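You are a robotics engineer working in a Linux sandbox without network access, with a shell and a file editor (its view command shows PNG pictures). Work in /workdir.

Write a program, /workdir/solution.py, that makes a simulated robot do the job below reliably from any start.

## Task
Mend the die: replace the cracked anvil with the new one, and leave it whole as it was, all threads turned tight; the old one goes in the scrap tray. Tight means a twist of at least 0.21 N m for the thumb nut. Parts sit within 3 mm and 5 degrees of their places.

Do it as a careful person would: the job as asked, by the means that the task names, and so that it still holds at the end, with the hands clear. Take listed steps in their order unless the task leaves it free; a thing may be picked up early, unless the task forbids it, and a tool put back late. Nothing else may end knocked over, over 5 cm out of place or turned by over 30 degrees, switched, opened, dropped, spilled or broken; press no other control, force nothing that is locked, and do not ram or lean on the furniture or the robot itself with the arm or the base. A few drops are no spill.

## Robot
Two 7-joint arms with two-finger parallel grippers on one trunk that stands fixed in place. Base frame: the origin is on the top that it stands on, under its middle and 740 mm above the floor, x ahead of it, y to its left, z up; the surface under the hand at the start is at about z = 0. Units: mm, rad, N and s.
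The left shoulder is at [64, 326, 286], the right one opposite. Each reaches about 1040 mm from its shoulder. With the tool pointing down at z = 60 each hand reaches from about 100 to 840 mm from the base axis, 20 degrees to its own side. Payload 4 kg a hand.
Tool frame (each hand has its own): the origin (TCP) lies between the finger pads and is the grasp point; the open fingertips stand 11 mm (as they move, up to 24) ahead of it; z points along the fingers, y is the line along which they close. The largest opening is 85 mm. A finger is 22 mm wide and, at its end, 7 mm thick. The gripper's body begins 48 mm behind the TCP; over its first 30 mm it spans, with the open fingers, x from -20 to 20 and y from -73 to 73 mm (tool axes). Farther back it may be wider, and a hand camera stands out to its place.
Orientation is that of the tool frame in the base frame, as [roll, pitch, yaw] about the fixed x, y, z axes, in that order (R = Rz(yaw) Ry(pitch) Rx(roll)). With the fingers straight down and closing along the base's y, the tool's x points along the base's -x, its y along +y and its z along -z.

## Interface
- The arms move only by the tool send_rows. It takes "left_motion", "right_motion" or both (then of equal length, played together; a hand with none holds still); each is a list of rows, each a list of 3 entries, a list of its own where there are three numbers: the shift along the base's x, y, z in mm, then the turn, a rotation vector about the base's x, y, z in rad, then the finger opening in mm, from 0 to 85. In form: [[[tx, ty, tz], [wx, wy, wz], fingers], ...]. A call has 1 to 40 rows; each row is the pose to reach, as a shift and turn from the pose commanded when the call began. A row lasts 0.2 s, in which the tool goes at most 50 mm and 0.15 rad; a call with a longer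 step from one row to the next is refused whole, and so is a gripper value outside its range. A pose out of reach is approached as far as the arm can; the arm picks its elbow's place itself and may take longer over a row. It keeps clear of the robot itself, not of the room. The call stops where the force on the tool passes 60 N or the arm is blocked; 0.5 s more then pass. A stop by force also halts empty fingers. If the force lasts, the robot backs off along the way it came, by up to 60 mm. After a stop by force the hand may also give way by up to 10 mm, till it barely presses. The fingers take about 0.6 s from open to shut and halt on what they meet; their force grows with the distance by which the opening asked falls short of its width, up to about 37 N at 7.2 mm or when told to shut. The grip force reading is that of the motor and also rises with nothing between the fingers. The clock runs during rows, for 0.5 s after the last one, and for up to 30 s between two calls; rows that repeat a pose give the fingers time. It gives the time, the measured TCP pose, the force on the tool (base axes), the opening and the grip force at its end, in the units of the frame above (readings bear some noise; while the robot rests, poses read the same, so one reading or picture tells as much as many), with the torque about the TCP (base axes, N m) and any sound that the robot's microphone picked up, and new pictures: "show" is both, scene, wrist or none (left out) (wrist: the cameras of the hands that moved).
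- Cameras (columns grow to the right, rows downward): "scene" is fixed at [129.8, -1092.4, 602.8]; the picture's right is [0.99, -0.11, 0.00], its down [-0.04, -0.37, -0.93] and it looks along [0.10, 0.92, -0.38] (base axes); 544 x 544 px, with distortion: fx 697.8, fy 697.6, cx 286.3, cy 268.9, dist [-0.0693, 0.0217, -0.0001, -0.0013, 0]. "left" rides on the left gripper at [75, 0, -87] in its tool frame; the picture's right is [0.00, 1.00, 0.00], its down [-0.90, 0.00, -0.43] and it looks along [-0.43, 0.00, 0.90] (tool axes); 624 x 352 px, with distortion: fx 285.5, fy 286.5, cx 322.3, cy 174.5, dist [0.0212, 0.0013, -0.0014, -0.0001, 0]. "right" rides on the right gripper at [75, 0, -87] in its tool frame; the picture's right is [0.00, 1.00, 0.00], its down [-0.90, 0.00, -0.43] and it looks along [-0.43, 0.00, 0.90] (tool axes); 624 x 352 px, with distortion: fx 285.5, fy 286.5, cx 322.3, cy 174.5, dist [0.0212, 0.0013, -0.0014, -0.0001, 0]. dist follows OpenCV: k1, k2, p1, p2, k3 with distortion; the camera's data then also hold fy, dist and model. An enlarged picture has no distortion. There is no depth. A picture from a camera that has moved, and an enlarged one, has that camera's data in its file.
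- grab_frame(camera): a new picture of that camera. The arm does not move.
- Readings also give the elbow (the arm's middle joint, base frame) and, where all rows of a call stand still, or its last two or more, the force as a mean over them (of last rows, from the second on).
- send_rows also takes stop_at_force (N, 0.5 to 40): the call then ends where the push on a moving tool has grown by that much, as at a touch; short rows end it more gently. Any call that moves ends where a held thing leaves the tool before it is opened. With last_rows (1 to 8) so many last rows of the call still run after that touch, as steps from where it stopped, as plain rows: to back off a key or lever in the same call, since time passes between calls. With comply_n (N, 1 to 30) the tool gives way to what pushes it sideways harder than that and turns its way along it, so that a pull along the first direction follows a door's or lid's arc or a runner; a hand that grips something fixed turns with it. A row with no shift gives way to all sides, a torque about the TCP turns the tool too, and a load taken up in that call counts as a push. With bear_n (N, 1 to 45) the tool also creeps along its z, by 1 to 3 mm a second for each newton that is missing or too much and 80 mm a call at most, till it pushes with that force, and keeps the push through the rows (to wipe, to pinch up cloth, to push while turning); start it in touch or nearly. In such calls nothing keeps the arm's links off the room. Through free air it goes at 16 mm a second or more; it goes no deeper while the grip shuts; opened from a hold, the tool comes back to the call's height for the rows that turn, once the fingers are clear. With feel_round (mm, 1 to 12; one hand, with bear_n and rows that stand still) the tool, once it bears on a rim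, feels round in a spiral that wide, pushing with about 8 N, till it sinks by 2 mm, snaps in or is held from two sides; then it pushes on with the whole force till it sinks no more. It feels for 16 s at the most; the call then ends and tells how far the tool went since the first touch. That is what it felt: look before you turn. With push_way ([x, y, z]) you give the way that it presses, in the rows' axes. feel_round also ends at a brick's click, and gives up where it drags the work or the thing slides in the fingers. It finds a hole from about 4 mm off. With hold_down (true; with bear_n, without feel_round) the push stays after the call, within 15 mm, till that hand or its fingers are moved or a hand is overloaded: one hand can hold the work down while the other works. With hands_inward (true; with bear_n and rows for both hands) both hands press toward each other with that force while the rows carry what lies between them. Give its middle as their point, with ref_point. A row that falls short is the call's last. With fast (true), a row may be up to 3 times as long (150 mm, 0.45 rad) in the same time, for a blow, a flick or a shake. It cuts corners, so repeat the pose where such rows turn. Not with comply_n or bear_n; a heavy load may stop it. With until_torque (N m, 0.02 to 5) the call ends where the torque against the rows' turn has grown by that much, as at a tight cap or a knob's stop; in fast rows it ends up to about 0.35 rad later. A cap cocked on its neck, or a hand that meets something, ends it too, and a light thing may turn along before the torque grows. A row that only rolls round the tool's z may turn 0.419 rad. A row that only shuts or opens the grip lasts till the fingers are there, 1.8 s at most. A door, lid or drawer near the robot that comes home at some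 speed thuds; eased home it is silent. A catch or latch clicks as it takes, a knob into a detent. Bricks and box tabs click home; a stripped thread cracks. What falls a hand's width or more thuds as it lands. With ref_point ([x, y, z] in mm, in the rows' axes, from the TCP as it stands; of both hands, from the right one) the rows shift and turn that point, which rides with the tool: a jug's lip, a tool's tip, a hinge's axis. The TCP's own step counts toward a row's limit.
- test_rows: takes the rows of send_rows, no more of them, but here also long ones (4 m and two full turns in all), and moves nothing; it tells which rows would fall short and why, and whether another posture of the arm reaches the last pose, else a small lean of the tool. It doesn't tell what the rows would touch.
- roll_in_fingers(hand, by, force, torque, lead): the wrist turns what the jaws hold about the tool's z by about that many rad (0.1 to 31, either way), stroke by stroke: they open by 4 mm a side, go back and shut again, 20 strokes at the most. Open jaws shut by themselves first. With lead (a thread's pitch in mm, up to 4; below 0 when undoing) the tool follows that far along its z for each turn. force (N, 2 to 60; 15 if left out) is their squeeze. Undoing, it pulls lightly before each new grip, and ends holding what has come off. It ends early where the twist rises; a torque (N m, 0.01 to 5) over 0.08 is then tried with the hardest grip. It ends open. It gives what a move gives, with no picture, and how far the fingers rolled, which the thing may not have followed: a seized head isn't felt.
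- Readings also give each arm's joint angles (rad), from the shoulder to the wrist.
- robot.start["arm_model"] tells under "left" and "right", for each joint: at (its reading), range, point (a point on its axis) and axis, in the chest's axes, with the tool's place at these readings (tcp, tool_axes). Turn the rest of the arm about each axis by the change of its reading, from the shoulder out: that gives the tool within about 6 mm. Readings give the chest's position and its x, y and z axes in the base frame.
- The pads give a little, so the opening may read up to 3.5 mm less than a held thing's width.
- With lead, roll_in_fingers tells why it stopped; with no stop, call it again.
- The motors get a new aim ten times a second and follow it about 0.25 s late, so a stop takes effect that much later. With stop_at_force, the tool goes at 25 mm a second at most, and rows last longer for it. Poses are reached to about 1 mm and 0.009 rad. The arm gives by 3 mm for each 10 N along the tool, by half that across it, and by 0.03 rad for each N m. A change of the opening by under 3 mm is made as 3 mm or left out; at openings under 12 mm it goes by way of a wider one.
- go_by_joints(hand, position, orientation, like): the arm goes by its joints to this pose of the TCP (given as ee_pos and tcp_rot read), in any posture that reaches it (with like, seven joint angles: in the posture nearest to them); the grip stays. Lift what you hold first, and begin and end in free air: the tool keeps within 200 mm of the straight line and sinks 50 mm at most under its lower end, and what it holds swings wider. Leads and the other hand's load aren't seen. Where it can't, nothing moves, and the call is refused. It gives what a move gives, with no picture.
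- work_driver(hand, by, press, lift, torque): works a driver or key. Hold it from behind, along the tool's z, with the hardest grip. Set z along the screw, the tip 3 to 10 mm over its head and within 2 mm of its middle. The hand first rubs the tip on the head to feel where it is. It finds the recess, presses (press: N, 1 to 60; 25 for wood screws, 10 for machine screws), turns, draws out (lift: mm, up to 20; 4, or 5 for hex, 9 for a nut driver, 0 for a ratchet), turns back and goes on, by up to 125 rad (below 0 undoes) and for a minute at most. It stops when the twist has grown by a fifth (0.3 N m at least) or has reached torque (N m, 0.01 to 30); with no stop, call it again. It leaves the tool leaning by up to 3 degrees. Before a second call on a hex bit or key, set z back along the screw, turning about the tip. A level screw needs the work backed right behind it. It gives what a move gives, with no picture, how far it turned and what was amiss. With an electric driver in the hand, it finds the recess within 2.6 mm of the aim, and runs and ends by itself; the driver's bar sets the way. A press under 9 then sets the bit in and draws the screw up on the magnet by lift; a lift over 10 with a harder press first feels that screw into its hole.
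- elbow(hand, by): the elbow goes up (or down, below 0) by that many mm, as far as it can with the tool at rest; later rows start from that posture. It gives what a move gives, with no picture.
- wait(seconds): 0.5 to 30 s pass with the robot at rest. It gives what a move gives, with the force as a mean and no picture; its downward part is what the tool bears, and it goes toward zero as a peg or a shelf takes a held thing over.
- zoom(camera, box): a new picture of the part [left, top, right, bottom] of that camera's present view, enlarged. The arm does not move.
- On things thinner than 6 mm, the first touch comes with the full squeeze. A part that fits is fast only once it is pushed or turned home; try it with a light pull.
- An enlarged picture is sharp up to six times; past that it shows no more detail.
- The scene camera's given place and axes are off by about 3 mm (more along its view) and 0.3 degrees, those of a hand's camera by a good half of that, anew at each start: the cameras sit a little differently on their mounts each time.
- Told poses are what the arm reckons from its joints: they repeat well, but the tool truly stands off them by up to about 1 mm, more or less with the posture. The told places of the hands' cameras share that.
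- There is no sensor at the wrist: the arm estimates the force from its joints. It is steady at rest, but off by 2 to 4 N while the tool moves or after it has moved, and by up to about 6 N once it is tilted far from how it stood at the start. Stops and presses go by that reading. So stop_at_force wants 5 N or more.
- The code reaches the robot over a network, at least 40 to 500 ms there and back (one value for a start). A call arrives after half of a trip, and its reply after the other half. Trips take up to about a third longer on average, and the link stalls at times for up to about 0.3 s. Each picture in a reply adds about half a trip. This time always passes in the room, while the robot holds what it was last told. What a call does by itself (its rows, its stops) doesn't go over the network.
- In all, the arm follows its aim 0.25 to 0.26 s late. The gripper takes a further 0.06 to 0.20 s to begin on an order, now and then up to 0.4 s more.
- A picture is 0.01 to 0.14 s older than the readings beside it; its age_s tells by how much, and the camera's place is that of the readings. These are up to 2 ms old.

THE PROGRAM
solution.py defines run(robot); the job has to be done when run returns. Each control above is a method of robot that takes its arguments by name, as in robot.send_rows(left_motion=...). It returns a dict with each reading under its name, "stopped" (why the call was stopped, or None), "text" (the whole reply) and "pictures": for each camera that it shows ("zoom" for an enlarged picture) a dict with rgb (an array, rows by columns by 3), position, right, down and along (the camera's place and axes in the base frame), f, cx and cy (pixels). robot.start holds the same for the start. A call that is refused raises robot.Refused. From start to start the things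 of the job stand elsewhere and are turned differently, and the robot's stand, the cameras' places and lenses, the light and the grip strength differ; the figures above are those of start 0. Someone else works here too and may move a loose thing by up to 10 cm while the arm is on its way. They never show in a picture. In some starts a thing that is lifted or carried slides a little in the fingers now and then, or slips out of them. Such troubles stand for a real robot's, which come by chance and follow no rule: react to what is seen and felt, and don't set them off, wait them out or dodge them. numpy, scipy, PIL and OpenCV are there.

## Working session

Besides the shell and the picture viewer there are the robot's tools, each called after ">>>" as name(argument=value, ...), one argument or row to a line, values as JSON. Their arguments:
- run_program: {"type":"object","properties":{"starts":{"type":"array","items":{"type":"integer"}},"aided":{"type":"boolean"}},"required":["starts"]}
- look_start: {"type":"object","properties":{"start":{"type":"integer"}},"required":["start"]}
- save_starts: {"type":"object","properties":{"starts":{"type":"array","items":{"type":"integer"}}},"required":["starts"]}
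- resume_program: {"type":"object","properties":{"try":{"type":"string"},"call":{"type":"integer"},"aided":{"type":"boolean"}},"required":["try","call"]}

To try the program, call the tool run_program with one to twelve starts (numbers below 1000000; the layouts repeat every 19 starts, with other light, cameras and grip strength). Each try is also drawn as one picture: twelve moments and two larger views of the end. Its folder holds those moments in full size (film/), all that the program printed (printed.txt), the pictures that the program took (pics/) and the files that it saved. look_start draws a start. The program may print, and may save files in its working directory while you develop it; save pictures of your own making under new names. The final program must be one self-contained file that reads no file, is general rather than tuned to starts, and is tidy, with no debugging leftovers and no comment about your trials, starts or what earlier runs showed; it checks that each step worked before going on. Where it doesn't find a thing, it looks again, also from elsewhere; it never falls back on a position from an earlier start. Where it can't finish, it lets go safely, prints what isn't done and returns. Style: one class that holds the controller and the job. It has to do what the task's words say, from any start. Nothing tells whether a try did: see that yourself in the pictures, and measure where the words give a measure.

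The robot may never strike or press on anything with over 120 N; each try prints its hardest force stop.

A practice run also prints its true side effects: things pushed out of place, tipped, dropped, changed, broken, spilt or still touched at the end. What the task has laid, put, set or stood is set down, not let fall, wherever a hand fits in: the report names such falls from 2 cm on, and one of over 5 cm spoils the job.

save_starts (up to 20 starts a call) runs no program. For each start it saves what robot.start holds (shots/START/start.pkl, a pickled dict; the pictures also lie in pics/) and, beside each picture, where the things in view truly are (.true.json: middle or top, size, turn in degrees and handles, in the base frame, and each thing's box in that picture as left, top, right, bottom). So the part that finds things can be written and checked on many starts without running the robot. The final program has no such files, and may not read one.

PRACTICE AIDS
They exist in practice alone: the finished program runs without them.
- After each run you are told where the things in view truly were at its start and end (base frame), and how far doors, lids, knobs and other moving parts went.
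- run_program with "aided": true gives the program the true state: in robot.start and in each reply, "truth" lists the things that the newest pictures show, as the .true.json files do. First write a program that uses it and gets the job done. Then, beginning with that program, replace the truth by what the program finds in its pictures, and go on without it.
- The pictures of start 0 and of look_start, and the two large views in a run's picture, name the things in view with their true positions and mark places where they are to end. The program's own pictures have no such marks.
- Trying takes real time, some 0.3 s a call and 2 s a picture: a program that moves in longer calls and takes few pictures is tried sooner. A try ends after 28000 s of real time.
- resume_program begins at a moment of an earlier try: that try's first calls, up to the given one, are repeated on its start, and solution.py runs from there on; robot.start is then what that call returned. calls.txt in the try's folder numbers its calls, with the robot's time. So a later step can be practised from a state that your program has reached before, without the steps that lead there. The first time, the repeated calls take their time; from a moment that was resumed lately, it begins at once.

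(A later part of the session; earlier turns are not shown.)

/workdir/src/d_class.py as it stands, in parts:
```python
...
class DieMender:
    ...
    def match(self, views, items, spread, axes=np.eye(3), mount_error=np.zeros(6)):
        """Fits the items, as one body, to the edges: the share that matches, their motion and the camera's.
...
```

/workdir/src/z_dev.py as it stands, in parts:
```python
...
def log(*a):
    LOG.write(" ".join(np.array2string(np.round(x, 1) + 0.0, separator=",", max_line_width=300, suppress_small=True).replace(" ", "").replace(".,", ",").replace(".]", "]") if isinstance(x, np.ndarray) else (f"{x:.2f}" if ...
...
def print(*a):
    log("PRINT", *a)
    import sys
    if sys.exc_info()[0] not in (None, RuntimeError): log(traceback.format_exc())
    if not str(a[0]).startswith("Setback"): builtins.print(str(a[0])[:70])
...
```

>>> run_program(
  starts=[121,128,129,130,131,132,133,134,135,136,137,138],
  aided=true,
)

```text
start 121: the program ran to its end; ended at 947 s after 517 calls; force stops 0; side effects: none; picture: runs/034_start121/film.png
truly, at the start (base frame, mm): die shoe middle [475.0, -58.0, 50.0], turned 87.0 degrees; anvil middle [449.0, 92.0, 14.0], turned 178.0 degrees; stripper plate middle [475.0, -58.0, 37.0], turned 87.0 degrees; die spring middle [471.0, -119.0, 56.0], turned 87.0 degrees; die spring middle [478.0, 4.0, 56.0], turned 87.0 degrees; punch plate middle [475.0, -58.0, 71.0], turned 87.0 degrees; thumb nut middle [471.0, -119.0, 94.0], turned 87.0 degrees; thumb nut middle [478.0, 4.0, 94.0], turned 87.0 degrees; cracked anvil middle [475.0, -58.0, 29.0], turned 87.0 degrees; scrap tray inside top [556.0, 335.0, 4.0], turned 80.0 degrees; scrap tray middle [556.0, 335.0, 14.0],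 turned 80.0 degrees; stripper rest middle [505.0, -220.0, 6.0], turned 90.0 degrees; die leaflet middle [234.0, 40.0, 133.0], turned 80.0 degrees; card block middle [330.0, -400.0, 7.0], turned 2.0 degrees
truly, at the end (base frame, mm): die shoe middle [474.0, -57.0, 50.0], turned 87.0 degrees; anvil middle [474.0, -58.0, 30.0], turned 87.0 degrees; stripper plate middle [474.0, -57.0, 37.0], turned 87.0 degrees; die spring middle [471.0, -120.0, 56.0], turned 110.0 degrees; die spring middle [478.0, 5.0, 56.0], turned 67.0 degrees; punch plate middle [474.0, -57.0, 71.0], turned 87.0 degrees; thumb nut middle [471.0, -119.0, 94.0], turned -51.0 degrees; thumb nut middle [478.0, 4.0, 94.0], turned 134.0 degrees; cracked anvil middle [557.0, 336.0, 18.0], turned 170.0 degrees; scrap tray inside top [556.0, 335.0, 4.0], turned 80.0 degrees
The die is mended.

start 128: the program ran to its end; ended at 1057 s after 558 calls; force stops 0; side effects: none; picture: runs/034_start128/film.png
truly, at the start (base frame, mm): die shoe middle [295.0, -59.0, 50.0], turned 93.0 degrees; anvil middle [463.0, -196.0, 14.0], turned 131.0 degrees; stripper plate middle [295.0, -59.0, 37.0], turned 93.0 degrees; die spring middle [298.0, -121.0, 56.0], turned 93.0 degrees; die spring middle [292.0, 3.0, 56.0], turned 93.0 degrees; punch plate middle [295.0, -59.0, 71.0], turned 93.0 degrees; thumb nut middle [298.0, -121.0, 94.0], turned 93.0 degrees; thumb nut middle [292.0, 3.0, 94.0], turned 93.0 degrees; cracked anvil middle [295.0, -59.0, 29.0], turned 93.0 degrees; scrap tray inside top [538.0, 31.0, 4.0], turned 29.0 degrees; die leaflet middle [223.0, 183.0, 133.0], turned 46.0 degrees; scrap tray middle [538.0, 31.0, 14.0], turned 29.0 degrees; stripper rest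 middle [166.0, -265.0, 6.0], turned 45.0 degrees
truly, at the end (base frame, mm): die shoe middle [295.0, -59.0, 50.0], turned 93.0 degrees; anvil middle [296.0, -59.0, 30.0], turned 93.0 degrees; stripper plate middle [295.0, -59.0, 37.0], turned 93.0 degrees; die spring middle [298.0, -122.0, 56.0], turned 88.0 degrees; die spring middle [293.0, 3.0, 56.0], turned 66.0 degrees; punch plate middle [295.0, -59.0, 71.0], turned 92.0 degrees; thumb nut middle [298.0, -121.0, 94.0], turned 173.0 degrees; thumb nut middle [292.0, 3.0, 94.0], turned -109.0 degrees; cracked anvil middle [540.0, 31.0, 18.0], turned 141.0 degrees; scrap tray inside top [538.0, 31.0, 4.0], turned 29.0 degrees
The die is mended.

start 129: the program ran to its end; ended at 935 s after 500 calls; force stops 0; side effects: none; picture: runs/034_start129/film.png
truly, at the start (base frame, mm): die shoe middle [558.0, -17.0, 50.0], turned 107.0 degrees; anvil middle [422.0, 169.0, 14.0], turned -119.0 degrees; stripper plate middle [558.0, -17.0, 37.0], turned 107.0 degrees; die spring middle [577.0, -76.0, 56.0], turned 107.0 degrees; die spring middle [540.0, 42.0, 56.0], turned 107.0 degrees; punch plate middle [558.0, -17.0, 71.0], turned 107.0 degrees; thumb nut middle [577.0, -76.0, 94.0], turned 107.0 degrees; thumb nut middle [540.0, 42.0, 94.0], turned 107.0 degrees; cracked anvil middle [558.0, -17.0, 29.0], turned 107.0 degrees; scrap tray inside top [560.0, 286.0, 4.0], turned 98.0 degrees; die leaflet middle [292.0, -96.0, 133.0], turned 89.0 degrees; stripper rest middle [505.0, -220.0, 6.0], turned 90.0 degrees; card block middle [330.0, -400.0, 7.0], turned 2.0 degrees; scrap tray middle [560.0, 286.0, 14.0], turned 98.0 degrees
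truly, at the end (base frame, mm): die shoe middle [558.0, -17.0, 50.0], turned 107.0 degrees; anvil middle [558.0, -17.0, 30.0], turned -73.0 degrees; stripper plate middle [558.0, -17.0, 37.0], turned 107.0 degrees; die spring middle [577.0, -76.0, 56.0], turned 108.0 degrees; die spring middle [540.0, 43.0, 56.0], turned 109.0 degrees; punch plate middle [558.0, -17.0, 71.0], turned 107.0 degrees; thumb nut middle [576.0, -76.0, 94.0], turned -162.0 degrees; thumb nut middle [540.0, 42.0, 94.0], turned -47.0 degrees; cracked anvil middle [557.0, 283.0, 18.0], turned 54.0 degrees; scrap tray inside top [560.0, 286.0, 4.0], turned 98.0 degrees
The die is mended.

start 130: the program ran to its end; ended at 948 s after 501 calls; force stops 0; side effects: none; picture: runs/034_start130/film.png
truly, at the start (base frame, mm): die shoe middle [572.0, -117.0, 50.0], turned -71.0 degrees; anvil middle [728.0, -190.0, 14.0], turned -67.0 degrees; stripper plate middle [572.0, -117.0, 37.0], turned -71.0 degrees; die spring middle [551.0, -58.0, 56.0], turned -71.0 degrees; die spring middle [592.0, -175.0, 56.0], turned -71.0 degrees; punch plate middle [572.0, -117.0, 71.0], turned -71.0 degrees; thumb nut middle [551.0, -58.0, 94.0], turned -71.0 degrees; thumb nut middle [592.0, -175.0, 94.0], turned -71.0 degrees; cracked anvil middle [572.0, -117.0, 29.0], turned -71.0 degrees; scrap tray inside top [912.0, -155.0, 4.0], turned 93.0 degrees; die leaflet middle [604.0, 225.0, 133.0], turned -19.0 degrees; card block middle [250.0, 70.0, 7.0], turned -88.0 degrees; stripper rest middle [430.0, -105.0, 6.0], turned 0.0 degrees
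truly, at the end (base frame, mm): die shoe middle [572.0, -117.0, 50.0], turned -71.0 degrees; anvil middle [572.0, -117.0, 29.0], turned -71.0 degrees; stripper plate middle [572.0, -116.0, 37.0], turned -71.0 degrees; die spring middle [551.0, -57.0, 56.0], turned -93.0 degrees; die spring middle [593.0, -175.0, 56.0], turned -93.0 degrees; punch plate middle [572.0, -117.0, 71.0], turned -70.0 degrees; thumb nut middle [551.0, -58.0, 94.0], turned 98.0 degrees; thumb nut middle [592.0, -175.0, 94.0], turned -26.0 degrees; cracked anvil middle [906.0, -155.0, 18.0], turned 3.0 degrees; scrap tray inside top [912.0, -155.0, 4.0], turned 93.0 degrees
The die is mended.

start 131: the program ran to its end; ended at 1851 s after 913 calls; force stops 0; side effects: none; picture: runs/034_start131/film.png
truly, at the start (base frame, mm): die shoe middle [632.0, 7.0, 50.0], turned 24.0 degrees; anvil middle [712.0, -248.0, 14.0], turned 135.0 degrees; stripper plate middle [632.0, 7.0, 37.0], turned 24.0 degrees; die spring middle [575.0, -18.0, 56.0], turned 24.0 degrees; die spring middle [689.0, 32.0, 56.0], turned 24.0 degrees; punch plate middle [632.0, 7.0, 71.0], turned 24.0 degrees; thumb nut middle [575.0, -18.0, 94.0], turned 24.0 degrees; thumb nut middle [689.0, 32.0, 94.0], turned 24.0 degrees; cracked anvil middle [632.0, 7.0, 29.0], turned 24.0 degrees; scrap tray inside top [856.0, -133.0, 4.0], turned -118.0 degrees; stripper rest middle [430.0, -105.0, 6.0], turned 0.0 degrees; die leaflet middle [704.0, 251.0, 133.0], turned 3.0 degrees; card block middle [250.0, 70.0, 7.0], turned -88.0 degrees
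truly, at the end (base frame, mm): die shoe middle [632.0, 7.0, 50.0], turned 24.0 degrees; anvil middle [632.0, 7.0, 30.0], turned -156.0 degrees; stripper plate middle [632.0, 8.0, 37.0], turned 24.0 degrees; die spring middle [575.0, -18.0, 56.0], turned 127.0 degrees; die spring middle [689.0, 33.0, 56.0], turned 26.0 degrees; punch plate middle [632.0, 7.0, 71.0], turned 24.0 degrees; thumb nut middle [575.0, -18.0, 94.0], turned -115.0 degrees; thumb nut middle [689.0, 32.0, 94.0], turned 58.0 degrees; cracked anvil middle [849.0, -135.0, 18.0], turned 16.0 degrees; scrap tray inside top [856.0, -133.0, 4.0], turned -118.0 degrees
The die is mended.

start 132: the program ran to its end; ended at 1046 s after 540 calls; force stops 0; side effects: none; picture: runs/034_start132/film.png
truly, at the start (base frame, mm): die shoe middle [418.0, -82.0, 50.0], turned 125.0 degrees; anvil middle [627.0, -48.0, 14.0], turned -54.0 degrees; stripper plate middle [418.0, -82.0, 37.0], turned 125.0 degrees; die spring middle [454.0, -133.0, 56.0], turned 125.0 degrees; die spring middle [383.0, -31.0, 56.0], turned 125.0 degrees; punch plate middle [418.0, -82.0, 71.0], turned 125.0 degrees; thumb nut middle [454.0, -133.0, 94.0], turned 125.0 degrees; thumb nut middle [383.0, -31.0, 94.0], turned 125.0 degrees; cracked anvil middle [418.0, -82.0, 29.0], turned 125.0 degrees; scrap tray inside top [546.0, 138.0, 4.0], turned 88.0 degrees; stripper rest middle [505.0, -270.0, 6.0], turned 90.0 degrees; scrap tray middle [546.0, 138.0, 14.0], turned 88.0 degrees; card block middle [330.0, -450.0, 7.0], turned 2.0 degrees; die leaflet middle [203.0, -34.0, 133.0], turned 88.0 degrees
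truly, at the end (base frame, mm): die shoe middle [418.0, -82.0, 50.0], turned 125.0 degrees; anvil middle [418.0, -82.0, 30.0], turned -55.0 degrees; stripper plate middle [418.0, -82.0, 37.0], turned 125.0 degrees; die spring middle [454.0, -132.0, 56.0], turned 125.0 degrees; die spring middle [383.0, -32.0, 56.0], turned 125.0 degrees; punch plate middle [419.0, -82.0, 71.0], turned 125.0 degrees; thumb nut middle [454.0, -133.0, 94.0], turned -130.0 degrees; thumb nut middle [383.0, -31.0, 94.0], turned -26.0 degrees; cracked anvil middle [547.0, 140.0, 18.0], turned -137.0 degrees; scrap tray inside top [546.0, 138.0, 4.0], turned 88.0 degrees; card block middle [330.0, -450.0, 7.0], turned 2.0 degrees
The die is mended.

start 133: the program ran to its end; ended at 1032 s after 555 calls; force stops 0; side effects: none; picture: runs/034_start133/film.png
truly, at the start (base frame, mm): die shoe middle [253.0, 86.0, 50.0], turned -118.0 degrees; anvil middle [104.0, -27.0, 14.0], turned 45.0 degrees; stripper plate middle [253.0, 86.0, 37.0], turned -118.0 degrees; die spring middle [282.0, 141.0, 56.0], turned -118.0 degrees; die spring middle [224.0, 32.0, 56.0], turned -118.0 degrees; punch plate middle [253.0, 86.0, 71.0], turned -118.0 degrees; thumb nut middle [282.0, 141.0, 94.0], turned -118.0 degrees; thumb nut middle [224.0, 32.0, 94.0], turned -118.0 degrees; cracked anvil middle [253.0, 86.0, 29.0], turned -118.0 degrees; scrap tray inside top [310.0, -168.0, 4.0], turned -150.0 degrees; die leaflet middle [551.0, -49.0, 133.0], turned -80.0 degrees; scrap tray middle [310.0, -168.0, 14.0], turned -150.0 degrees; card block middle [370.0, 450.0, 7.0], turned -178.0 degrees; stripper rest middle [195.0, 270.0, 6.0], turned -90.0 degrees
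truly, at the end (base frame, mm): die shoe middle [253.0, 86.0, 50.0], turned -118.0 degrees; anvil middle [253.0, 86.0, 30.0], turned 62.0 degrees; stripper plate middle [253.0, 86.0, 37.0], turned -118.0 degrees; die spring middle [282.0, 140.0, 56.0], turned -141.0 degrees; die spring middle [224.0, 32.0, 56.0], turned -120.0 degrees; punch plate middle [253.0, 86.0, 71.0], turned -118.0 degrees; thumb nut middle [282.0, 141.0, 94.0], turned -23.0 degrees; thumb nut middle [224.0, 31.0, 94.0], turned 115.0 degrees; cracked anvil middle [310.0, -169.0, 18.0], turned -150.0 degrees; scrap tray inside top [310.0, -168.0, 4.0], turned -150.0 degrees; card block middle [370.0, 450.0, 7.0], turned -178.0 degrees; alcohol dispenser middle [530.0, 670.0, 46.0], turned 176.0 degrees
The die is mended.

start 134: the program ran to its end; ended at 1131 s after 574 calls; force stops 0; side effects: none; picture: runs/034_start134/film.png
truly, at the start (base frame, mm): die shoe middle [540.0, -41.0, 50.0], turned 67.0 degrees; anvil middle [527.0, -180.0, 14.0], turned -8.0 degrees; stripper plate middle [540.0, -41.0, 37.0], turned 67.0 degrees; die spring middle [516.0, -98.0, 56.0], turned 67.0 degrees; die spring middle [564.0, 17.0, 56.0], turned 67.0 degrees; punch plate middle [540.0, -41.0, 71.0], turned 67.0 degrees; thumb nut middle [516.0, -98.0, 94.0], turned 67.0 degrees; thumb nut middle [564.0, 17.0, 94.0], turned 67.0 degrees; cracked anvil middle [540.0, -41.0, 29.0], turned 67.0 degrees; scrap tray inside top [558.0, 151.0, 4.0], turned 91.0 degrees; stripper rest middle [505.0, -270.0, 6.0], turned 90.0 degrees; scrap tray middle [558.0, 151.0, 14.0], turned 91.0 degrees; die leaflet middle [209.0, -13.0, 133.0], turned 106.0 degrees
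truly, at the end (base frame, mm): die shoe middle [540.0, -41.0, 50.0], turned 67.0 degrees; anvil middle [541.0, -41.0, 29.0], turned 67.0 degrees; stripper plate middle [541.0, -41.0, 37.0], turned 67.0 degrees; die spring middle [516.0, -99.0, 56.0], turned 90.0 degrees; die spring middle [565.0, 16.0, 56.0], turned 68.0 degrees; punch plate middle [540.0, -41.0, 71.0], turned 67.0 degrees; thumb nut middle [516.0, -98.0, 94.0], turned -94.0 degrees; thumb nut middle [565.0, 16.0, 94.0], turned 144.0 degrees; cracked anvil middle [559.0, 152.0, 18.0], turned 46.0 degrees; scrap tray inside top [558.0, 151.0, 4.0], turned 91.0 degrees; card block middle [330.0, -450.0, 7.0], turned 2.0 degrees
The die is mended.

start 135: the program ran to its end; ended at 2476 s after 4220 calls; force stops 0; side effects: none; picture: runs/034_start135/film.png
truly, at the start (base frame, mm): die shoe middle [282.0, -17.0, 50.0], turned -128.0 degrees; anvil middle [294.0, -207.0, 14.0], turned 60.0 degrees; stripper plate middle [282.0, -17.0, 37.0], turned -128.0 degrees; die spring middle [320.0, 32.0, 56.0], turned -128.0 degrees; die spring middle [243.0, -65.0, 56.0], turned -128.0 degrees; punch plate middle [282.0, -17.0, 71.0], turned -128.0 degrees; thumb nut middle [320.0, 32.0, 94.0], turned -128.0 degrees; thumb nut middle [243.0, -65.0, 94.0], turned -128.0 degrees; cracked anvil middle [282.0, -17.0, 29.0], turned -128.0 degrees; die leaflet middle [572.0, -82.0, 133.0], turned -79.0 degrees; card block middle [370.0, 350.0, 7.0], turned -178.0 degrees
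truly, at the end (base frame, mm): die shoe middle [282.0, -17.0, 50.0], turned -128.0 degrees; anvil middle [281.0, -17.0, 30.0], turned 52.0 degrees; stripper plate middle [282.0, -17.0, 37.0], turned -128.0 degrees; die spring middle [320.0, 32.0, 56.0], turned 163.0 degrees; die spring middle [243.0, -65.0, 56.0], turned -129.0 degrees; punch plate middle [282.0, -17.0, 71.0], turned -128.0 degrees; thumb nut middle [320.0, 32.0, 94.0], turned -29.0 degrees; thumb nut middle [243.0, -65.0, 94.0], turned -131.0 degrees; cracked anvil middle [43.0, -149.0, 18.0], turned -89.0 degrees; scrap tray inside top [43.0, -147.0, 4.0], turned 45.0 degrees; stripper rest middle [195.0, 170.0, 6.0], turned -90.0 degrees; die leaflet middle [572.0, -82.0, 133.0], turned -79.0 degrees; scrap tray middle [43.0, -147.0, 14.0], turned 45.0 degrees; card block middle [370.0, 350.0, 7.0], turned -178.0 degrees
Not done: tighten the thumb nut 1, tighten the thumb nut 2, check the

start 136: the program ran to its end; ended at 1018 s after 503 calls; force stops 0; side effects: none; picture: runs/034_start136/film.png
truly, at the start (base frame, mm): die shoe middle [243.0, 51.0, 50.0], turned -80.0 degrees; stripper plate middle [243.0, 51.0, 37.0], turned -80.0 degrees; die spring middle [231.0, 112.0, 56.0], turned -80.0 degrees; die spring middle [254.0, -10.0, 56.0], turned -80.0 degrees; punch plate middle [243.0, 51.0, 71.0], turned -80.0 degrees; thumb nut middle [231.0, 112.0, 94.0], turned -80.0 degrees; thumb nut middle [254.0, -10.0, 94.0], turned -80.0 degrees; cracked anvil middle [243.0, 51.0, 29.0], turned -80.0 degrees; scrap tray inside top [114.0, -160.0, 4.0], turned -57.0 degrees; die leaflet middle [526.0, 149.0, 133.0], turned -93.0 degrees
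truly, at the end (base frame, mm): die shoe middle [243.0, 51.0, 50.0], turned -80.0 degrees; anvil middle [243.0, 51.0, 29.0], turned 100.0 degrees; stripper plate middle [242.0, 51.0, 37.0], turned -79.0 degrees; die spring middle [232.0, 111.0, 56.0], turned -55.0 degrees; die spring middle [254.0, -10.0, 56.0], turned -57.0 degrees; punch plate middle [243.0, 51.0, 71.0], turned -79.0 degrees; thumb nut middle [232.0, 112.0, 94.0], turned 106.0 degrees; thumb nut middle [254.0, -10.0, 94.0], turned -8.0 degrees; cracked anvil middle [116.0, -154.0, 18.0], turned -104.0 degrees; scrap tray inside top [114.0, -160.0, 4.0], turned -57.0 degrees; card block middle [320.0, 500.0, 7.0], turned -178.0 degrees
The die is mended.

start 137: the program ran to its end; ended at 935 s after 502 calls; force stops 0; side effects: none; picture: runs/034_start137/film.png
truly, at the start (base frame, mm): die shoe middle [238.0, 201.0, 50.0], turned -74.0 degrees; anvil middle [133.0, 12.0, 14.0], turned 116.0 degrees; stripper plate middle [238.0, 201.0, 37.0], turned -74.0 degrees; die spring middle [222.0, 261.0, 56.0], turned -74.0 degrees; punch plate middle [238.0, 201.0, 71.0], turned -74.0 degrees; thumb nut middle [222.0, 261.0, 94.0], turned -74.0 degrees; thumb nut middle [255.0, 141.0, 94.0], turned -74.0 degrees; scrap tray inside top [160.0, -118.0, 4.0], turned -57.0 degrees; die leaflet middle [516.0, 96.0, 133.0], turned -76.0 degrees; scrap tray middle [160.0, -118.0, 14.0], turned -57.0 degrees; card block middle [370.0, 550.0, 7.0], turned -178.0 degrees; alcohol dispenser middle [530.0, 770.0, 46.0], turned 176.0 degrees
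truly, at the end (base frame, mm): die shoe middle [238.0, 201.0, 50.0], turned -74.0 degrees; stripper plate middle [238.0, 201.0, 37.0], turned -75.0 degrees; die spring middle [222.0, 262.0, 56.0], turned -70.0 degrees; die spring middle [255.0, 142.0, 56.0], turned -50.0 degrees; punch plate middle [239.0, 201.0, 71.0], turned -75.0 degrees; thumb nut middle [222.0, 261.0, 94.0], turned 130.0 degrees; thumb nut middle [255.0, 141.0, 94.0], turned 2.0 degrees; cracked anvil middle [161.0, -116.0, 18.0], turned -124.0 degrees; scrap tray inside top [160.0, -118.0, 4.0], turned -57.0 degrees; card block middle [370.0, 550.0, 7.0], turned -178.0 degrees
The die is mended.

start 138: the program ran to its end; ended at 1160 s after 574 calls; force stops 0; side effects: none; picture: runs/034_start138/film.png
truly, at the start (base frame, mm): die shoe middle [152.0, 132.0, 50.0], turned -72.0 degrees; anvil middle [293.0, -3.0, 14.0], turned -131.0 degrees; stripper plate middle [152.0, 132.0, 37.0], turned -72.0 degrees; die spring middle [133.0, 190.0, 56.0], turned -72.0 degrees; die spring middle [172.0, 73.0, 56.0], turned -72.0 degrees; punch plate middle [152.0, 132.0, 71.0], turned -72.0 degrees; thumb nut middle [133.0, 190.0, 94.0], turned -72.0 degrees; thumb nut middle [172.0, 73.0, 94.0], turned -72.0 degrees; cracked anvil middle [152.0, 132.0, 29.0], turned -72.0 degrees; die leaflet middle [502.0, 76.0, 133.0], turned -70.0 degrees; card block middle [370.0, 550.0, 7.0], turned -178.0 degrees; alcohol dispenser middle [530.0, 770.0, 46.0], turned 176.0 degrees; scrap tray middle [123.0, -144.0, 14.0], turned -115.0 degrees
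truly, at the end (base frame, mm): die shoe middle [152.0, 132.0, 50.0], turned -72.0 degrees; anvil middle [152.0, 132.0, 30.0], turned -72.0 degrees; stripper plate middle [152.0, 132.0, 37.0], turned -72.0 degrees; die spring middle [132.0, 191.0, 56.0], turned -92.0 degrees; die spring middle [172.0, 73.0, 56.0], turned -45.0 degrees; punch plate middle [152.0, 132.0, 71.0], turned -72.0 degrees; thumb nut middle [133.0, 190.0, 94.0], turned 118.0 degrees; thumb nut middle [171.0, 73.0, 94.0], turned -6.0 degrees; cracked anvil middle [125.0, -141.0, 18.0], turned -111.0 degrees; scrap tray inside top [123.0, -144.0, 4.0], turned -115.0 degrees; card block middle [370.0, 550.0, 7.0], turned -178.0 degrees
The die is mended.
```

```bash
cd /workdir; W=500 dev/sm.sh 034; python dev/health.py 034 | cut -c1-400
```

```text
== start121 END 946.50 517 cpu 36 |21: The die is mended.
== start128 END 1057.30 558 cpu 58 |2: slip (0@8)|6: slip (0@41)|21: The die is mended.
== start129 END 934.60 500 cpu 35 |21: The die is mended.
== start130 END 947.80 501 cpu 35 |21: The die is mended.
== start131 END 1850.50 913 cpu 173 |6: slip (89@11) (90@11)|11: slip (?) <is not where it seemed to be> (?) <is not where it seemed to be> <is not to be found> (88@11) (90@11) slip (0@16)|21: The die is mended.
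== start132 END 1046.30 540 cpu 39 |10: <is not where it was> (0@3)|21: The die is mended.
== start133 END 1031.90 555 cpu 53 |9: <is not where it was> (0@14)|21: The die is mended.
== start134 END 1130.60 574 cpu 44 |10: <is not where it was> (0@3)|21: The die is mended.
== start135 END 2474.40 4220 cpu 111 |8: slip (0@18)|19: <no way to look at> .. Not done: tighten the thumb nut 1,
== start136 END 1018.00 503 cpu 36 |21: The die is mended.
== start137 END 935.40 502 cpu 33 |21: The die is mended.
== start138 END 1159.50 574 cpu 50 |7: slip (0@3)|10: SHOVE153 <no hand could get at> (0@3)|21: The die is mended.
121 8:v33 die 0.93 e3.8|8:v34 die 0.96 e3.8
128 9:#299 feel
129 
130 
131 8:v53 cracked a 0.49 e265.5|11:short
132 10:v43 stripper  0.16 e70.6
133 9:v38 new anvil 0.24 e80.4|9:v46 die 0.95 e3.2
134 10:v48 stripper  0.09 e53.3
135 19:short|19:#752 sag217|19:#754 sag218|19:#762 sag218|19:#770 sag218|19:#778 sag218|19:#786 sag218|19:#794 sag218|19:#802 sag218|19:#810 sag218|19:#818 sag218|19:#819 sag221|19:#820 sag221|19:#822 sag224|19:#1012 sag216|19:#1014 sag216|19:#1022 sag216|19:#1030 sag216|19:#1038 sag216|19:#1046 sag216|19:#1054 sag216|19:#1062 sag216|19:#1070 sag216|19:#1078 sag216|19:#1079 sag217|19:#1080 sag217|
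136 
137 5:v23 spring 2 0.97 e3.4
138 
```

```bash
cd /workdir && sed -n '/^STEP 18/,$p' runs/034_start135/log.txt | cut -c1-250 | head -60
```

```text
STEP 18 tighten thumb nut 2 # 490 t972
# 491 t974 l elbo 0  [320.6,31.6,143.1,169.2,0.2] F [-1.4,-1.5,-1.4] g 38.90 sag7 q [-0.5,0.3,0.8,2.2] T 0.14
# 493 t982 l  28  [323.7,29.2,182.5,-31.8,0.2] F [-1.5,-0.7,0.2] g 85.30 sag0 q [0.2,-0.1,0.9,-0.2] T -0.08
MEAS [83] die 0.82 [282.4,-16.9,50.5,52.1,0] true[282,-17,50,-128,0]
# 496 t985 l  4  [320.6,32.7,142.4,-31.8,0.2] F [-0.9,-1.5,1.1] g 39.70 sag0 q [0.2,-0.1,0.8,-0.2] T 0.14
# 497 t987 l  6 10 [320.5,32.8,113.3,-31.8,0.1] F [-1,-1,0.5] g 39.70 sag1 q [0.2,-0.1,0.7,-0.2] T -0.03
# 498 t1006 l roll 0  [320.1,32.1,112.8,111.1,0.3] F [-0.6,-1.2,-0.9] g 45.20 sag53 q [-1,0.8,0.9,2.8] T 0.06 fingers rolled: 3.491 strokes: 3 stopped: the twist at the wrist rose to the torque asked for
# 499 t1008 l  1  [320.1,32.1,112.9,111.2,0.3] F [-0.7,-1.2,-0.2] g 29.30 sag53 q [-1,0.8,0.9,2.8] T 0.11
# 500 t1009 l  20  [320.1,32.2,112.8,110.6,0.3] F [-0.6,0.5,-0.4] g 29.30 sag54 q [-1,0.8,0.9,2.8] T 0.08 stopped in row 3 (left hand): the torque grew by the amount asked; the commanded pose is now the measured one
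# 501 t1010 l  1  [320.1,32.2,112.8,110.6,0.3] F [-0.5,0.4,-0.4] g 39.10 sag54 q [-1,0.8,0.9,2.8] T 0.08
# 502 t1012 l  7 20 [319.9,32.2,142.8,110.6,0.4] F [-1.2,0,-2.3] g 39.10 sag53 q [-1.1,0.7,1,2.8] T -0.16
STEP 19 tighten thumb nut 1 # 502 t1012
# 503 test_rows: left hand would fall short: row 5, 6, 7, 8, 9, 10 (row 5: joint 6, 7 at its end (1 is at the shoulder); short by 16.0 mm and 0.349 rad; another posture of the a
# 504 test_rows: left hand would fall short: row 5, 6, 7, 8, 9, 10 (row 5: joint 6, 7 at its end (1 is at the shoulder); short by 6.0 mm and 0.175 rad; another posture of the ar
# 505 test_rows: left hand would fall short: row 4, 5, 6, 7, 8, 9, 10 (row 4: joint 6, 7 at its end (1 is at the shoulder); short by 14.0 mm and 0.175 rad; another posture of th
# 506 test_rows: left hand would fall short: row 6, 7, 8, 9, 10 (row 6: joint 6, 7 at its end (1 is at the shoulder); short by 10.0 mm and 0.227 rad; another posture of the arm 
# 507 test_rows: left hand would fall short: row 4, 5, 6, 7, 8, 9, 10 (row 4: joint 6, 7 at its end (1 is at the shoulder); short by 38.0 mm and 0.314 rad; another posture of th
# 508 test_rows: left hand would fall short: row 3, 4, 5, 6, 7, 8, 9, 10 (row 3: joint 6, 7 at its end (1 is at the shoulder); short by 25.0 mm and 0.105 rad; another posture of
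# 509 test_rows: left hand would fall short: row 6, 7, 8, 9, 10 (row 6: joint 6, 7 at its end (1 is at the shoulder); short by 4.0 mm and 0.052 rad; another posture of the arm r
# 510 test_rows: left hand would fall short: row 4, 5, 6, 7, 8, 9, 10, 11 (row 4: joint 6, 7 at its end (1 is at the shoulder); short by 3.0 mm and 0.07 rad; another posture of 
# 511 test_rows: left hand would fall short: row 5, 6, 7, 8, 9, 10, 11 (row 5: joint 6, 7 at its end (1 is at the shoulder); short by 6.0 mm and 0.227 rad; another posture of th
# 512 test_rows: left hand would fall short: row 4, 5, 6, 7, 8, 9, 10, 11 (row 4: joint 6, 7 at its end (1 is at the shoulder); short by 14.0 mm and 0.192 rad; another posture o
# 513 test_rows: left hand would fall short: row 6, 7, 8, 9, 10, 11 (row 6: joint 6, 7 at its end (1 is at the shoulder); short by 8.0 mm and 0.297 rad; another posture of the a
# 514 test_rows: left hand would fall short: row 4, 5, 6, 7, 8, 9, 10, 11 (row 4: joint 6, 7 at its end (1 is at the shoulder); short by 36.0 mm and 0.332 rad; another posture o
# 515 test_rows: left hand would fall short: row 3, 4, 5, 6, 7, 8, 9, 10, 11 (row 3: joint 7 at its end (1 is at the shoulder); short by 22.0 mm and 0.105 rad; another posture o
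# 516 test_rows: left hand would fall short: row 6, 7, 8, 9, 10, 11 (row 6: joint 6, 7 at its end (1 is at the shoulder); short by 4.0 mm and 0.087 rad; another posture of the a
# 517 test_rows: left hand would fall short: row 5, 6, 7, 8, 9 (row 5: joint 6, 7 at its end (1 is at the shoulder); short by 19.0 mm and 0.349 rad; another posture of the arm r
# 518 test_rows: left hand would fall short: row 5, 6, 7, 8, 9 (row 5: joint 6, 7 at its end (1 is at the shoulder); short by 7.0 mm and 0.157 rad; another posture of the arm re
# 519 test_rows: left hand would fall short: row 4, 5, 6, 7, 8, 9 (row 4: joint 6, 7 at its end (1 is at the shoulder); short by 16.0 mm and 0.192 rad; another posture of the ar
# 520 test_rows: left hand would fall short: row 6, 7, 8, 9 (row 6: joint 6, 7 at its end (1 is at the shoulder); short by 23.0 mm and 0.244 rad; another posture of the arm reac
# 521 test_rows: left hand would fall short: row 3, 4, 5, 6, 7, 8, 9 (row 3: joint 6, 7 at its end (1 is at the shoulder); short by 4.0 mm and 0.017 rad; another posture of the 
# 522 test_rows: left hand would fall short: row 3, 4, 5, 6, 7, 8, 9, 10 (row 3: joint 7 at its end (1 is at the shoulder); short by 13.0 mm and 0.052 rad; another posture of th
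# 523 test_rows: left hand would fall short: row 7, 8, 9, 10 (row 7: joint 6, 7 at its end (1 is at the shoulder); short by 15.0 mm and 0.105 rad; another posture of the arm rea
# 524 test_rows: left hand would fall short: row 5, 6, 7, 8, 9, 10 (row 5: joint 6, 7 at its end (1 is at the shoulder); short by 14.0 mm and 0.332 rad; another posture of the a
# 525 test_rows: left hand would fall short: row 5, 6, 7, 8, 9, 10 (row 5: joint 6, 7 at its end (1 is at the shoulder); short by 4.0 mm and 0.14 rad; another posture of the arm
# 526 test_rows: left hand would fall short: row 4, 5, 6, 7, 8, 9, 10 (row 4: joint 6, 7 at its end (1 is at the shoulder); short by 12.0 mm and 0.157 rad; another posture of th
# 527 test_rows: left hand would fall short: row 6, 7, 8, 9, 10 (row 6: joint 6, 7 at its end (1 is at the shoulder); short by 7.0 mm and 0.209 rad; another posture of the arm r
# 528 test_rows: left hand would fall short: row 4, 5, 6, 7, 8, 9, 10 (row 4: joint 6, 7 at its end (1 is at the shoulder); short by 36.0 mm and 0.297 rad; another posture of th
# 529 test_rows: left hand would fall short: row 3, 4, 5, 6, 7, 8, 9, 10 (row 3: joint 6, 7 at its end (1 is at the shoulder); short by 23.0 mm and 0.105 rad; another posture of
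# 530 test_rows: left hand would fall short: row 7, 8, 9, 10 (row 7: joint 6, 7 at its end (1 is at the shoulder); short by 36.0 mm and 0.297 rad; another posture of the arm rea
# 531 test_rows: left hand would fall short: row 4, 5, 6, 7, 8, 9, 10 (row 4: joint 6, 7 at its end (1 is at the shoulder); short by 4.0 mm and 0.07 rad; another posture of the 
# 532 test_rows: left hand would fall short: row 5, 6, 7, 8, 9, 10 (row 5: joint 6, 7 at its end (1 is at the shoulder); short by 7.0 mm and 0.227 rad; another posture of the ar
# 533 test_rows: left hand would fall short: row 4, 5, 6, 7, 8, 9, 10 (row 4: joint 6, 7 at its end (1 is at the shoulder); short by 18.0 mm and 0.209 rad; another posture of th
# 534 test_rows: left hand would fall short: row 6, 7, 8, 9, 10 (row 6: joint 6, 7 at its end (1 is at the shoulder); short by 15.0 mm and 0.297 rad; another posture of the arm 
# 535 test_rows: left hand would fall short: row 4, 5, 6, 7, 8, 9, 10 (row 4: joint 6, 7 at its end (1 is at the shoulder); short by 44.0 mm and 0.332 rad; another posture of th
# 536 test_rows: left hand would fall short: row 3, 4, 5, 6, 7, 8, 9, 10 (row 3: joint 6, 7 at its end (1 is at the shoulder); short by 25.0 mm and 0.105 rad; another posture of
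# 537 test_rows: left hand would fall short: row 6, 7, 8, 9, 10 (row 6: joint 6, 7 at its end (1 is at the shoulder); short by 7.0 mm and 0.087 rad; another posture of the arm r
# 538 test_rows: left hand would fall short: row 5, 6, 7, 8, 9, 10 (row 5: joint 6, 7 at its end (1 is at the shoulder); short by 15.0 mm and 0.314 rad; another posture of the a
# 539 test_rows: left hand would fall short: row 5, 6, 7, 8, 9, 10 (row 5: joint 6, 7 at its end (1 is at the shoulder); short by 4.0 mm and 0.105 rad; another posture of the ar
# 540 test_rows: left hand would fall short: row 4, 5, 6, 7, 8, 9, 10 (row 4: joint 6, 7 at its end (1 is at the shoulder); short by 10.0 mm and 0.14 rad; another posture of the
# 541 test_rows: left hand would fall short: row 6, 7, 8, 9, 10 (row 6: joint 6, 7 at its end (1 is at the shoulder); short by 5.0 mm and 0.14 rad; another posture of the arm re
# 542 test_rows: left hand would fall short: row 4, 5, 6, 7, 8, 9, 10 (row 4: joint 6, 7 at its end (1 is at the shoulder); short by 32.0 mm and 0.279 rad; another posture of th
# 543 test_rows: left hand would fall short: row 3, 4, 5, 6, 7, 8, 9, 10 (row 3: joint 7 at its end (1 is at the shoulder); short by 21.0 mm and 0.087 rad; another posture of th
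# 544 test_rows: left hand would fall short: row 7, 8, 9, 10 (row 7: joint 6, 7 at its end (1 is at the shoulder); short by 24.0 mm and 0.209 rad; another posture of the arm rea
# 545 test_rows: left hand would fall short: row 4, 5, 6, 7, 8, 9, 10, 11, 12, 13 (row 4: joint 6, 7 at its end (1 is at the shoulder); short by 2.0 mm and 0.052 rad; another po
# 546 test_rows: left hand would fall short: row 5, 6, 7, 8, 9, 10, 11, 12, 13 (row 5: joint 6, 7 at its end (1 is at the shoulder); short by 6.0 mm and 0.227 rad; another postu
# 547 test_rows: left hand would fall short: row 4, 5, 6, 7, 8, 9, 10, 11, 12, 13 (row 4: joint 6, 7 at its end (1 is at the shoulder); short by 11.0 mm and 0.175 rad; another p
# 548 test_rows: left hand would fall short: row 6, 7, 8, 9, 10, 11, 12, 13 (row 6: joint 6, 7 at its end (1 is at the shoulder); short by 9.0 mm and 0.297 rad; another posture 
# 549 test_rows: left hand would fall short: row 4, 5, 6, 7, 8, 9, 10, 11, 12, 13 (row 4: joint 6, 7 at its end (1 is at the shoulder); short by 30.0 mm and 0.279 rad; another p
# 550 test_rows: left hand would fall short: row 3, 4, 5, 6, 7, 8, 9, 10, 11, 12, 13 (row 3: joint 7 at its end (1 is at the shoulder); short by 13.0 mm and 0.07 rad; another po
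```

```bash
cd /workdir && sed -n '/^STEP 19/,$p' runs/034_start135/log.txt | grep -v test_rows | cut -c1-220 | head -30; grep -n "^# 48[0-9] \|^# 490 " runs/034_start135/log.txt | cut -c1-160; grep -h "roll 0" runs/03[234]_*/log.txt | sed -E 's/.* (sag-?[0-9]+) q (\[[^]]*\]).*/\1 \2/' | awk -F'[][,]' '{q=$5; if (q<0) q=-q; if (q>2.0) print}' | sort | uniq -c | sort -k3 | head -40
```

```text
STEP 19 tighten thumb nut 1 # 502 t1012
PRINT Setback: no way to look at the thumb nut 1.
# 559 t1028 l  1  [319.9,32.3,142.8,110.6,0.3] F [-1.2,0,-2.2] g 39.10 sag52 q [-1.1,0.7,1,2.8] T -0.16
# 560 t1030 l  6 20 [320,32.2,173.5,110.6,0.4] F [-2.1,-1.1,-1.9] g 39.10 sag50 q [-1.1,0.7,1.1,2.9] T 0.04
# 562 t1034 l  7  [328.7,102.9,219.9,82.9,0.1] F [-1.4,-1.3,1.2] g 85.30 sag174 q [-1.8,0.9,1.6,3.1] T 0.04
# 564 t1035 l elbo 0  [328.6,102.7,219.9,82.9,0.1] F [-1.5,-1.3,1.1] g 85.30 sag173 q [-1.8,0.9,1.6,3.1] T 0.04 left hand out of reach, approached as far as the arm can: row 1
# 572 t1038 l elbo 0  [328.6,102.7,219.9,82.9,0.1] F [-1.5,-1.4,1.1] g 85.30 sag173 q [-1.8,0.9,1.6,3.1] T 0.04 left hand out of reach, approached as far as the arm can: row 1
# 580 t1041 l elbo 0  [328.6,102.7,219.9,83,0.1] F [-1.5,-1.4,1.1] g 85.30 sag173 q [-1.8,0.9,1.6,3.1] T 0.07 left hand out of reach, approached as far as the arm can: row 1
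# 588 t1044 l elbo 0  [328.6,102.7,219.9,83,0.1] F [-1.6,-1.5,1.2] g 85.30 sag173 q [-1.8,0.9,1.6,3.1] T 0.06 left hand out of reach, approached as far as the arm can: row 1
# 596 t1046 l elbo 0  [328.6,102.7,219.9,82.9,0.1] F [-1.6,-1.5,1.2] g 85.30 sag173 q [-1.8,0.9,1.6,3.1] T 0.06 left hand out of reach, approached as far as the arm can: row 1
# 604 t1050 l elbo 0  [328.6,102.7,219.9,82.9,0.1] F [-1.4,-1.3,1.2] g 85.30 sag173 q [-1.8,0.9,1.6,3.1] T 0.06 left hand out of reach, approached as far as the arm can: row 1
# 612 t1052 l elbo 0  [328.6,102.7,219.9,83,0.1] F [-1.5,-1.3,1.2] g 85.30 sag173 q [-1.8,0.9,1.6,3.1] T 0.06 left hand out of reach, approached as far as the arm can: row 1
# 620 t1055 l elbo 0  [328.6,102.7,219.9,82.9,0.1] F [-1.6,-1.3,1.2] g 85.30 sag173 q [-1.8,0.9,1.6,3.1] T 0.05 left hand out of reach, approached as far as the arm can: row 1
# 622 t1057 l elbo 0  [328.6,102.7,219.9,83,0.1] F [-1.6,-1.4,1.2] g 85.30 sag173 q [-1.8,0.9,1.6,3.1] T 0.05 left hand out of reach, approached as far as the arm can: row 1
# 630 t1060 l elbo 0  [328.6,102.7,219.9,82.9,0.1] F [-1.6,-1.4,1.2] g 85.30 sag173 q [-1.8,0.9,1.6,3.1] T 0.06 left hand out of reach, approached as far as the arm can: row 1
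# 638 t1063 l elbo 0  [328.6,102.7,219.9,82.9,0.1] F [-1.6,-1.4,1.2] g 85.30 sag173 q [-1.8,0.9,1.6,3.1] T 0.04 left hand out of reach, approached as far as the arm can: row 1
# 646 t1066 l elbo 0  [328.6,102.7,219.9,83,0.1] F [-1.6,-1.4,1.1] g 85.30 sag173 q [-1.8,0.9,1.6,3.1] T 0.05 left hand out of reach, approached as far as the arm can: row 1
# 654 t1069 l elbo 0  [328.6,102.7,219.9,83,0.1] F [-1.5,-1.4,1.1] g 85.30 sag173 q [-1.8,0.9,1.6,3.1] T 0.06 left hand out of reach, approached as far as the arm can: row 1
# 662 t1072 l elbo 0  [328.6,102.7,219.9,82.9,0.1] F [-1.5,-1.4,1.2] g 85.30 sag173 q [-1.8,0.9,1.6,3.1] T 0.08 left hand out of reach, approached as far as the arm can: row 1
# 670 t1075 l elbo 0  [328.6,102.7,219.9,82.9,0.1] F [-1.5,-1.5,1.1] g 85.30 sag173 q [-1.8,0.9,1.6,3.1] T 0.03 left hand out of reach, approached as far as the arm can: row 1
# 678 t1078 l elbo 0  [328.6,102.7,219.9,83,0.1] F [-1.5,-1.4,1.2] g 85.30 sag173 q [-1.8,0.9,1.6,3.1] T 0.04 left hand out of reach, approached as far as the arm can: row 1
# 686 t1080 l elbo 0  [328.6,102.7,219.9,82.9,0.1] F [-1.6,-1.4,1.1] g 85.30 sag173 q [-1.8,0.9,1.6,3.1] T 0.06 left hand out of reach, approached as far as the arm can: row 1
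# 694 t1083 l elbo 0  [328.6,102.7,219.9,82.9,0.1] F [-1.5,-1.5,1] g 85.30 sag173 q [-1.8,0.9,1.6,3.1] T 0.05 left hand out of reach, approached as far as the arm can: row 1
# 702 t1086 l elbo 0  [328.6,102.7,219.9,82.9,0.1] F [-1.5,-1.5,1.1] g 85.30 sag173 q [-1.8,0.9,1.6,3.1] T 0.05 left hand out of reach, approached as far as the arm can: row 1
# 710 t1089 l elbo 0  [328.6,102.7,219.9,83,0.1] F [-1.5,-1.5,1.1] g 85.30 sag173 q [-1.8,0.9,1.6,3.1] T 0.05 left hand out of reach, approached as far as the arm can: row 1
# 718 t1092 l elbo 0  [328.6,102.7,219.9,83,0.1] F [-1.6,-1.5,1.1] g 85.30 sag173 q [-1.8,0.9,1.6,3.1] T 0.05 left hand out of reach, approached as far as the arm can: row 1
# 726 t1095 l elbo 0  [328.6,102.7,219.9,83,0.1] F [-1.5,-1.6,1.1] g 85.30 sag173 q [-1.8,0.9,1.6,3.1] T 0.04 left hand out of reach, approached as far as the arm can: row 1
# 734 t1098 l elbo 0  [328.6,102.7,219.9,82.9,0.1] F [-1.5,-1.4,1.1] g 85.30 sag173 q [-1.8,0.9,1.6,3.1] T 0.06 left hand out of reach, approached as far as the arm can: row 1
# 742 t1101 l elbo 0  [328.6,102.7,219.9,83,0.1] F [-1.6,-1.6,1.1] g 85.30 sag173 q [-1.8,0.9,1.6,3.1] T 0.05 left hand out of reach, approached as far as the arm can: row 1
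# 750 t1104 l elbo 0  [328.6,102.7,219.9,82.9,0.1] F [-1.5,-1.5,1] g 85.30 sag173 q [-1.8,0.9,1.6,3.1] T 0.03 left hand out of reach, approached as far as the arm can: row 1
468:# 480 t944 l  13  [319.8,32,114.1,168.7,0.1] F [-5.1,0.8,0.1] g 28.70 sag130 q [-1.4,1,1.2,1.5]
469:# 481 t947 l  1  [320.1,32,114.2,168.4,0.1] F [-0.5,-0.2,0.4] g 39.70 sag129 q [-1.4,1,1.2,1.5]
470:# 482 t951 l  13  [319.7,31.2,115,93.2,0.3] F [-1.2,-0.3,-0.6] g 39.70 sag121 q [1.4,-1,1.2,-1.5]
471:# 483 t953 l  1  [320.2,31.5,114.8,93.1,0.1] F [-1.2,-0.5,0.2] g 29.30 sag121 q [1.4,-1,1.2,-1.5]
472:# 484 t957 l  13  [320.3,32,113.3,168.8,0.1] F [-4.5,-3.1,0.4] g 28.70 sag139 q [-1.4,1.1,1.2,1.5]
473:# 485 t958 l  1  [320.5,32,114.2,169.2,0.1] F [-1.4,-0.5,-0.1] g 39.70 sag139 q [-1.4,1.1,1.2,1.5]
474:# 486 t963 l  13  [320.7,31.3,114,93.5,0.3] F [-0.7,-1.2,0.7] g 39.70 sag100 q [1.3,-0.9,1.1,-1.6]
475:# 487 t964 l  1  [320.3,31.7,113.2,92.8,0.2] F [0,-1.3,1.2] g 29.30 sag99 q [1.3,-0.9,1.1,-1.5]
476:# 488 t968 l  13  [320,32.3,111.8,168.8,0.2] F [-4.8,-1.8,1.6] g 28.70 sag127 q [-1.4,1,1.2,1.5]
477:# 489 t970 l  1  [320.3,31.9,112.8,169.2,0.2] F [-1.2,-1.6,-0.6] g 38.90 sag125 q [-1.3,1,1.2,1.5]
478:# 490 t972 l  6 20 [320.4,31.9,142.9,169.2,0.2] F [-2.5,-0.4,-2.3] g 38.90 sag120 q [-1.4,1,1.2,1.5]
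      1 sag34 [-0.7,0.6,1,2.2]
      1 sag53 [-1,0.8,0.9,2.8]
      1 sag15 [0.6,-0.4,1,-2.3]
      1 sag21 [0.7,-0.5,1,-2.6]
```

```bash
cd /workdir && cat > /tmp/tw.py <<'E'
import glob,re,numpy as np
S={'l':(64,326,-1),'r':(64,-326,1)}
R=[]
for f in sorted(glob.glob('/workdir/runs/0[23]*/log.txt')):
    for l in open(f):
        m=re.match(r'# (\d+) t\d+ ([lr]) .*?\[([^]]*)\] F .* q \[([^]]*)\]',l)
        if m:
            x,y,z,yaw,lean=eval(m[3]); q3,q5,q6,q7=eval(m[4]); sx,sy,s=S[m[2]]
            tw=np.radians(yaw)-np.arctan2(y-sy,x-sx); w=lambda a:(a+np.pi)%(2*np.pi)-np.pi
            R.append((abs(w(tw-s*q7)),abs(w(tw-s*(q7+q5))),abs(w(tw-s*(q7+q5*np.cos(q6)))),abs(w(tw-s*(q7+.7*q5))),lean,q3,q5,q6,q7,w(tw),f.split('/')[-2],m[1]))
print(len(R))
for k in range(4):
    a=np.array([r[k] for r in R]); print(k,np.percentile(a,[50,90,99,99.9,100]).round(2))
for r in sorted(R,key=lambda r:-r[3])[:6]: print([round(float(x),2) if not isinstance(x,str) else x for x in r])
print('flipped',sum(r[7]<0 for r in R))
print('wound',sorted({(r[-2]) for r in R if abs(r[9])>2.8}))
E
python /tmp/tw.py
```

```text
13167
0 [0.28 0.88 1.04 1.28 1.63]
1 [0.07 0.3  0.51 0.61 0.8 ]
2 [0.1  0.54 1.07 1.19 1.26]
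3 [0.06 0.24 0.38 0.64 0.93]
[1.63, 0.63, 0.86, 0.93, 49.9, 0.3, 1.0, 0.7, -2.9, -1.27, '030_start108', '413']
[1.37, 0.57, 0.88, 0.81, 50.1, 0.3, 0.8, 0.9, -2.7, -1.33, '030_start108', '415']
[0.8, 0.8, 0.8, 0.8, 49.9, 0.9, 0.0, 0.3, -2.0, -1.2, '030_start108', '410']
[0.79, 0.79, 0.79, 0.79, 49.9, 0.9, 0.0, 0.3, -2.0, -1.21, '030_start108', '411']
[1.57, 0.37, 0.65, 0.73, 49.3, -0.2, -1.2, 0.7, 2.6, 1.03, '034_start131', '258']
[0.73, 0.73, 0.73, 0.73, 49.9, 0.9, 0.0, 0.4, -2.0, -1.27, '030_start108', '412']
flipped 0
wound ['028_start44', '028_start51', '028_start52', '028_start54', '030_start108', '032_start111', '032_start112', '032_start124', '032_start127', '033_start113', '033_start114', '033_start115', '033_start116', '033_start120', '033_start121', '033_start122', '033_start123', '033_start125', '034_start121', '034_start128', '034_start130', '034_start132', '034_start133', '034_start134', '034_start135', '034_start136']
```

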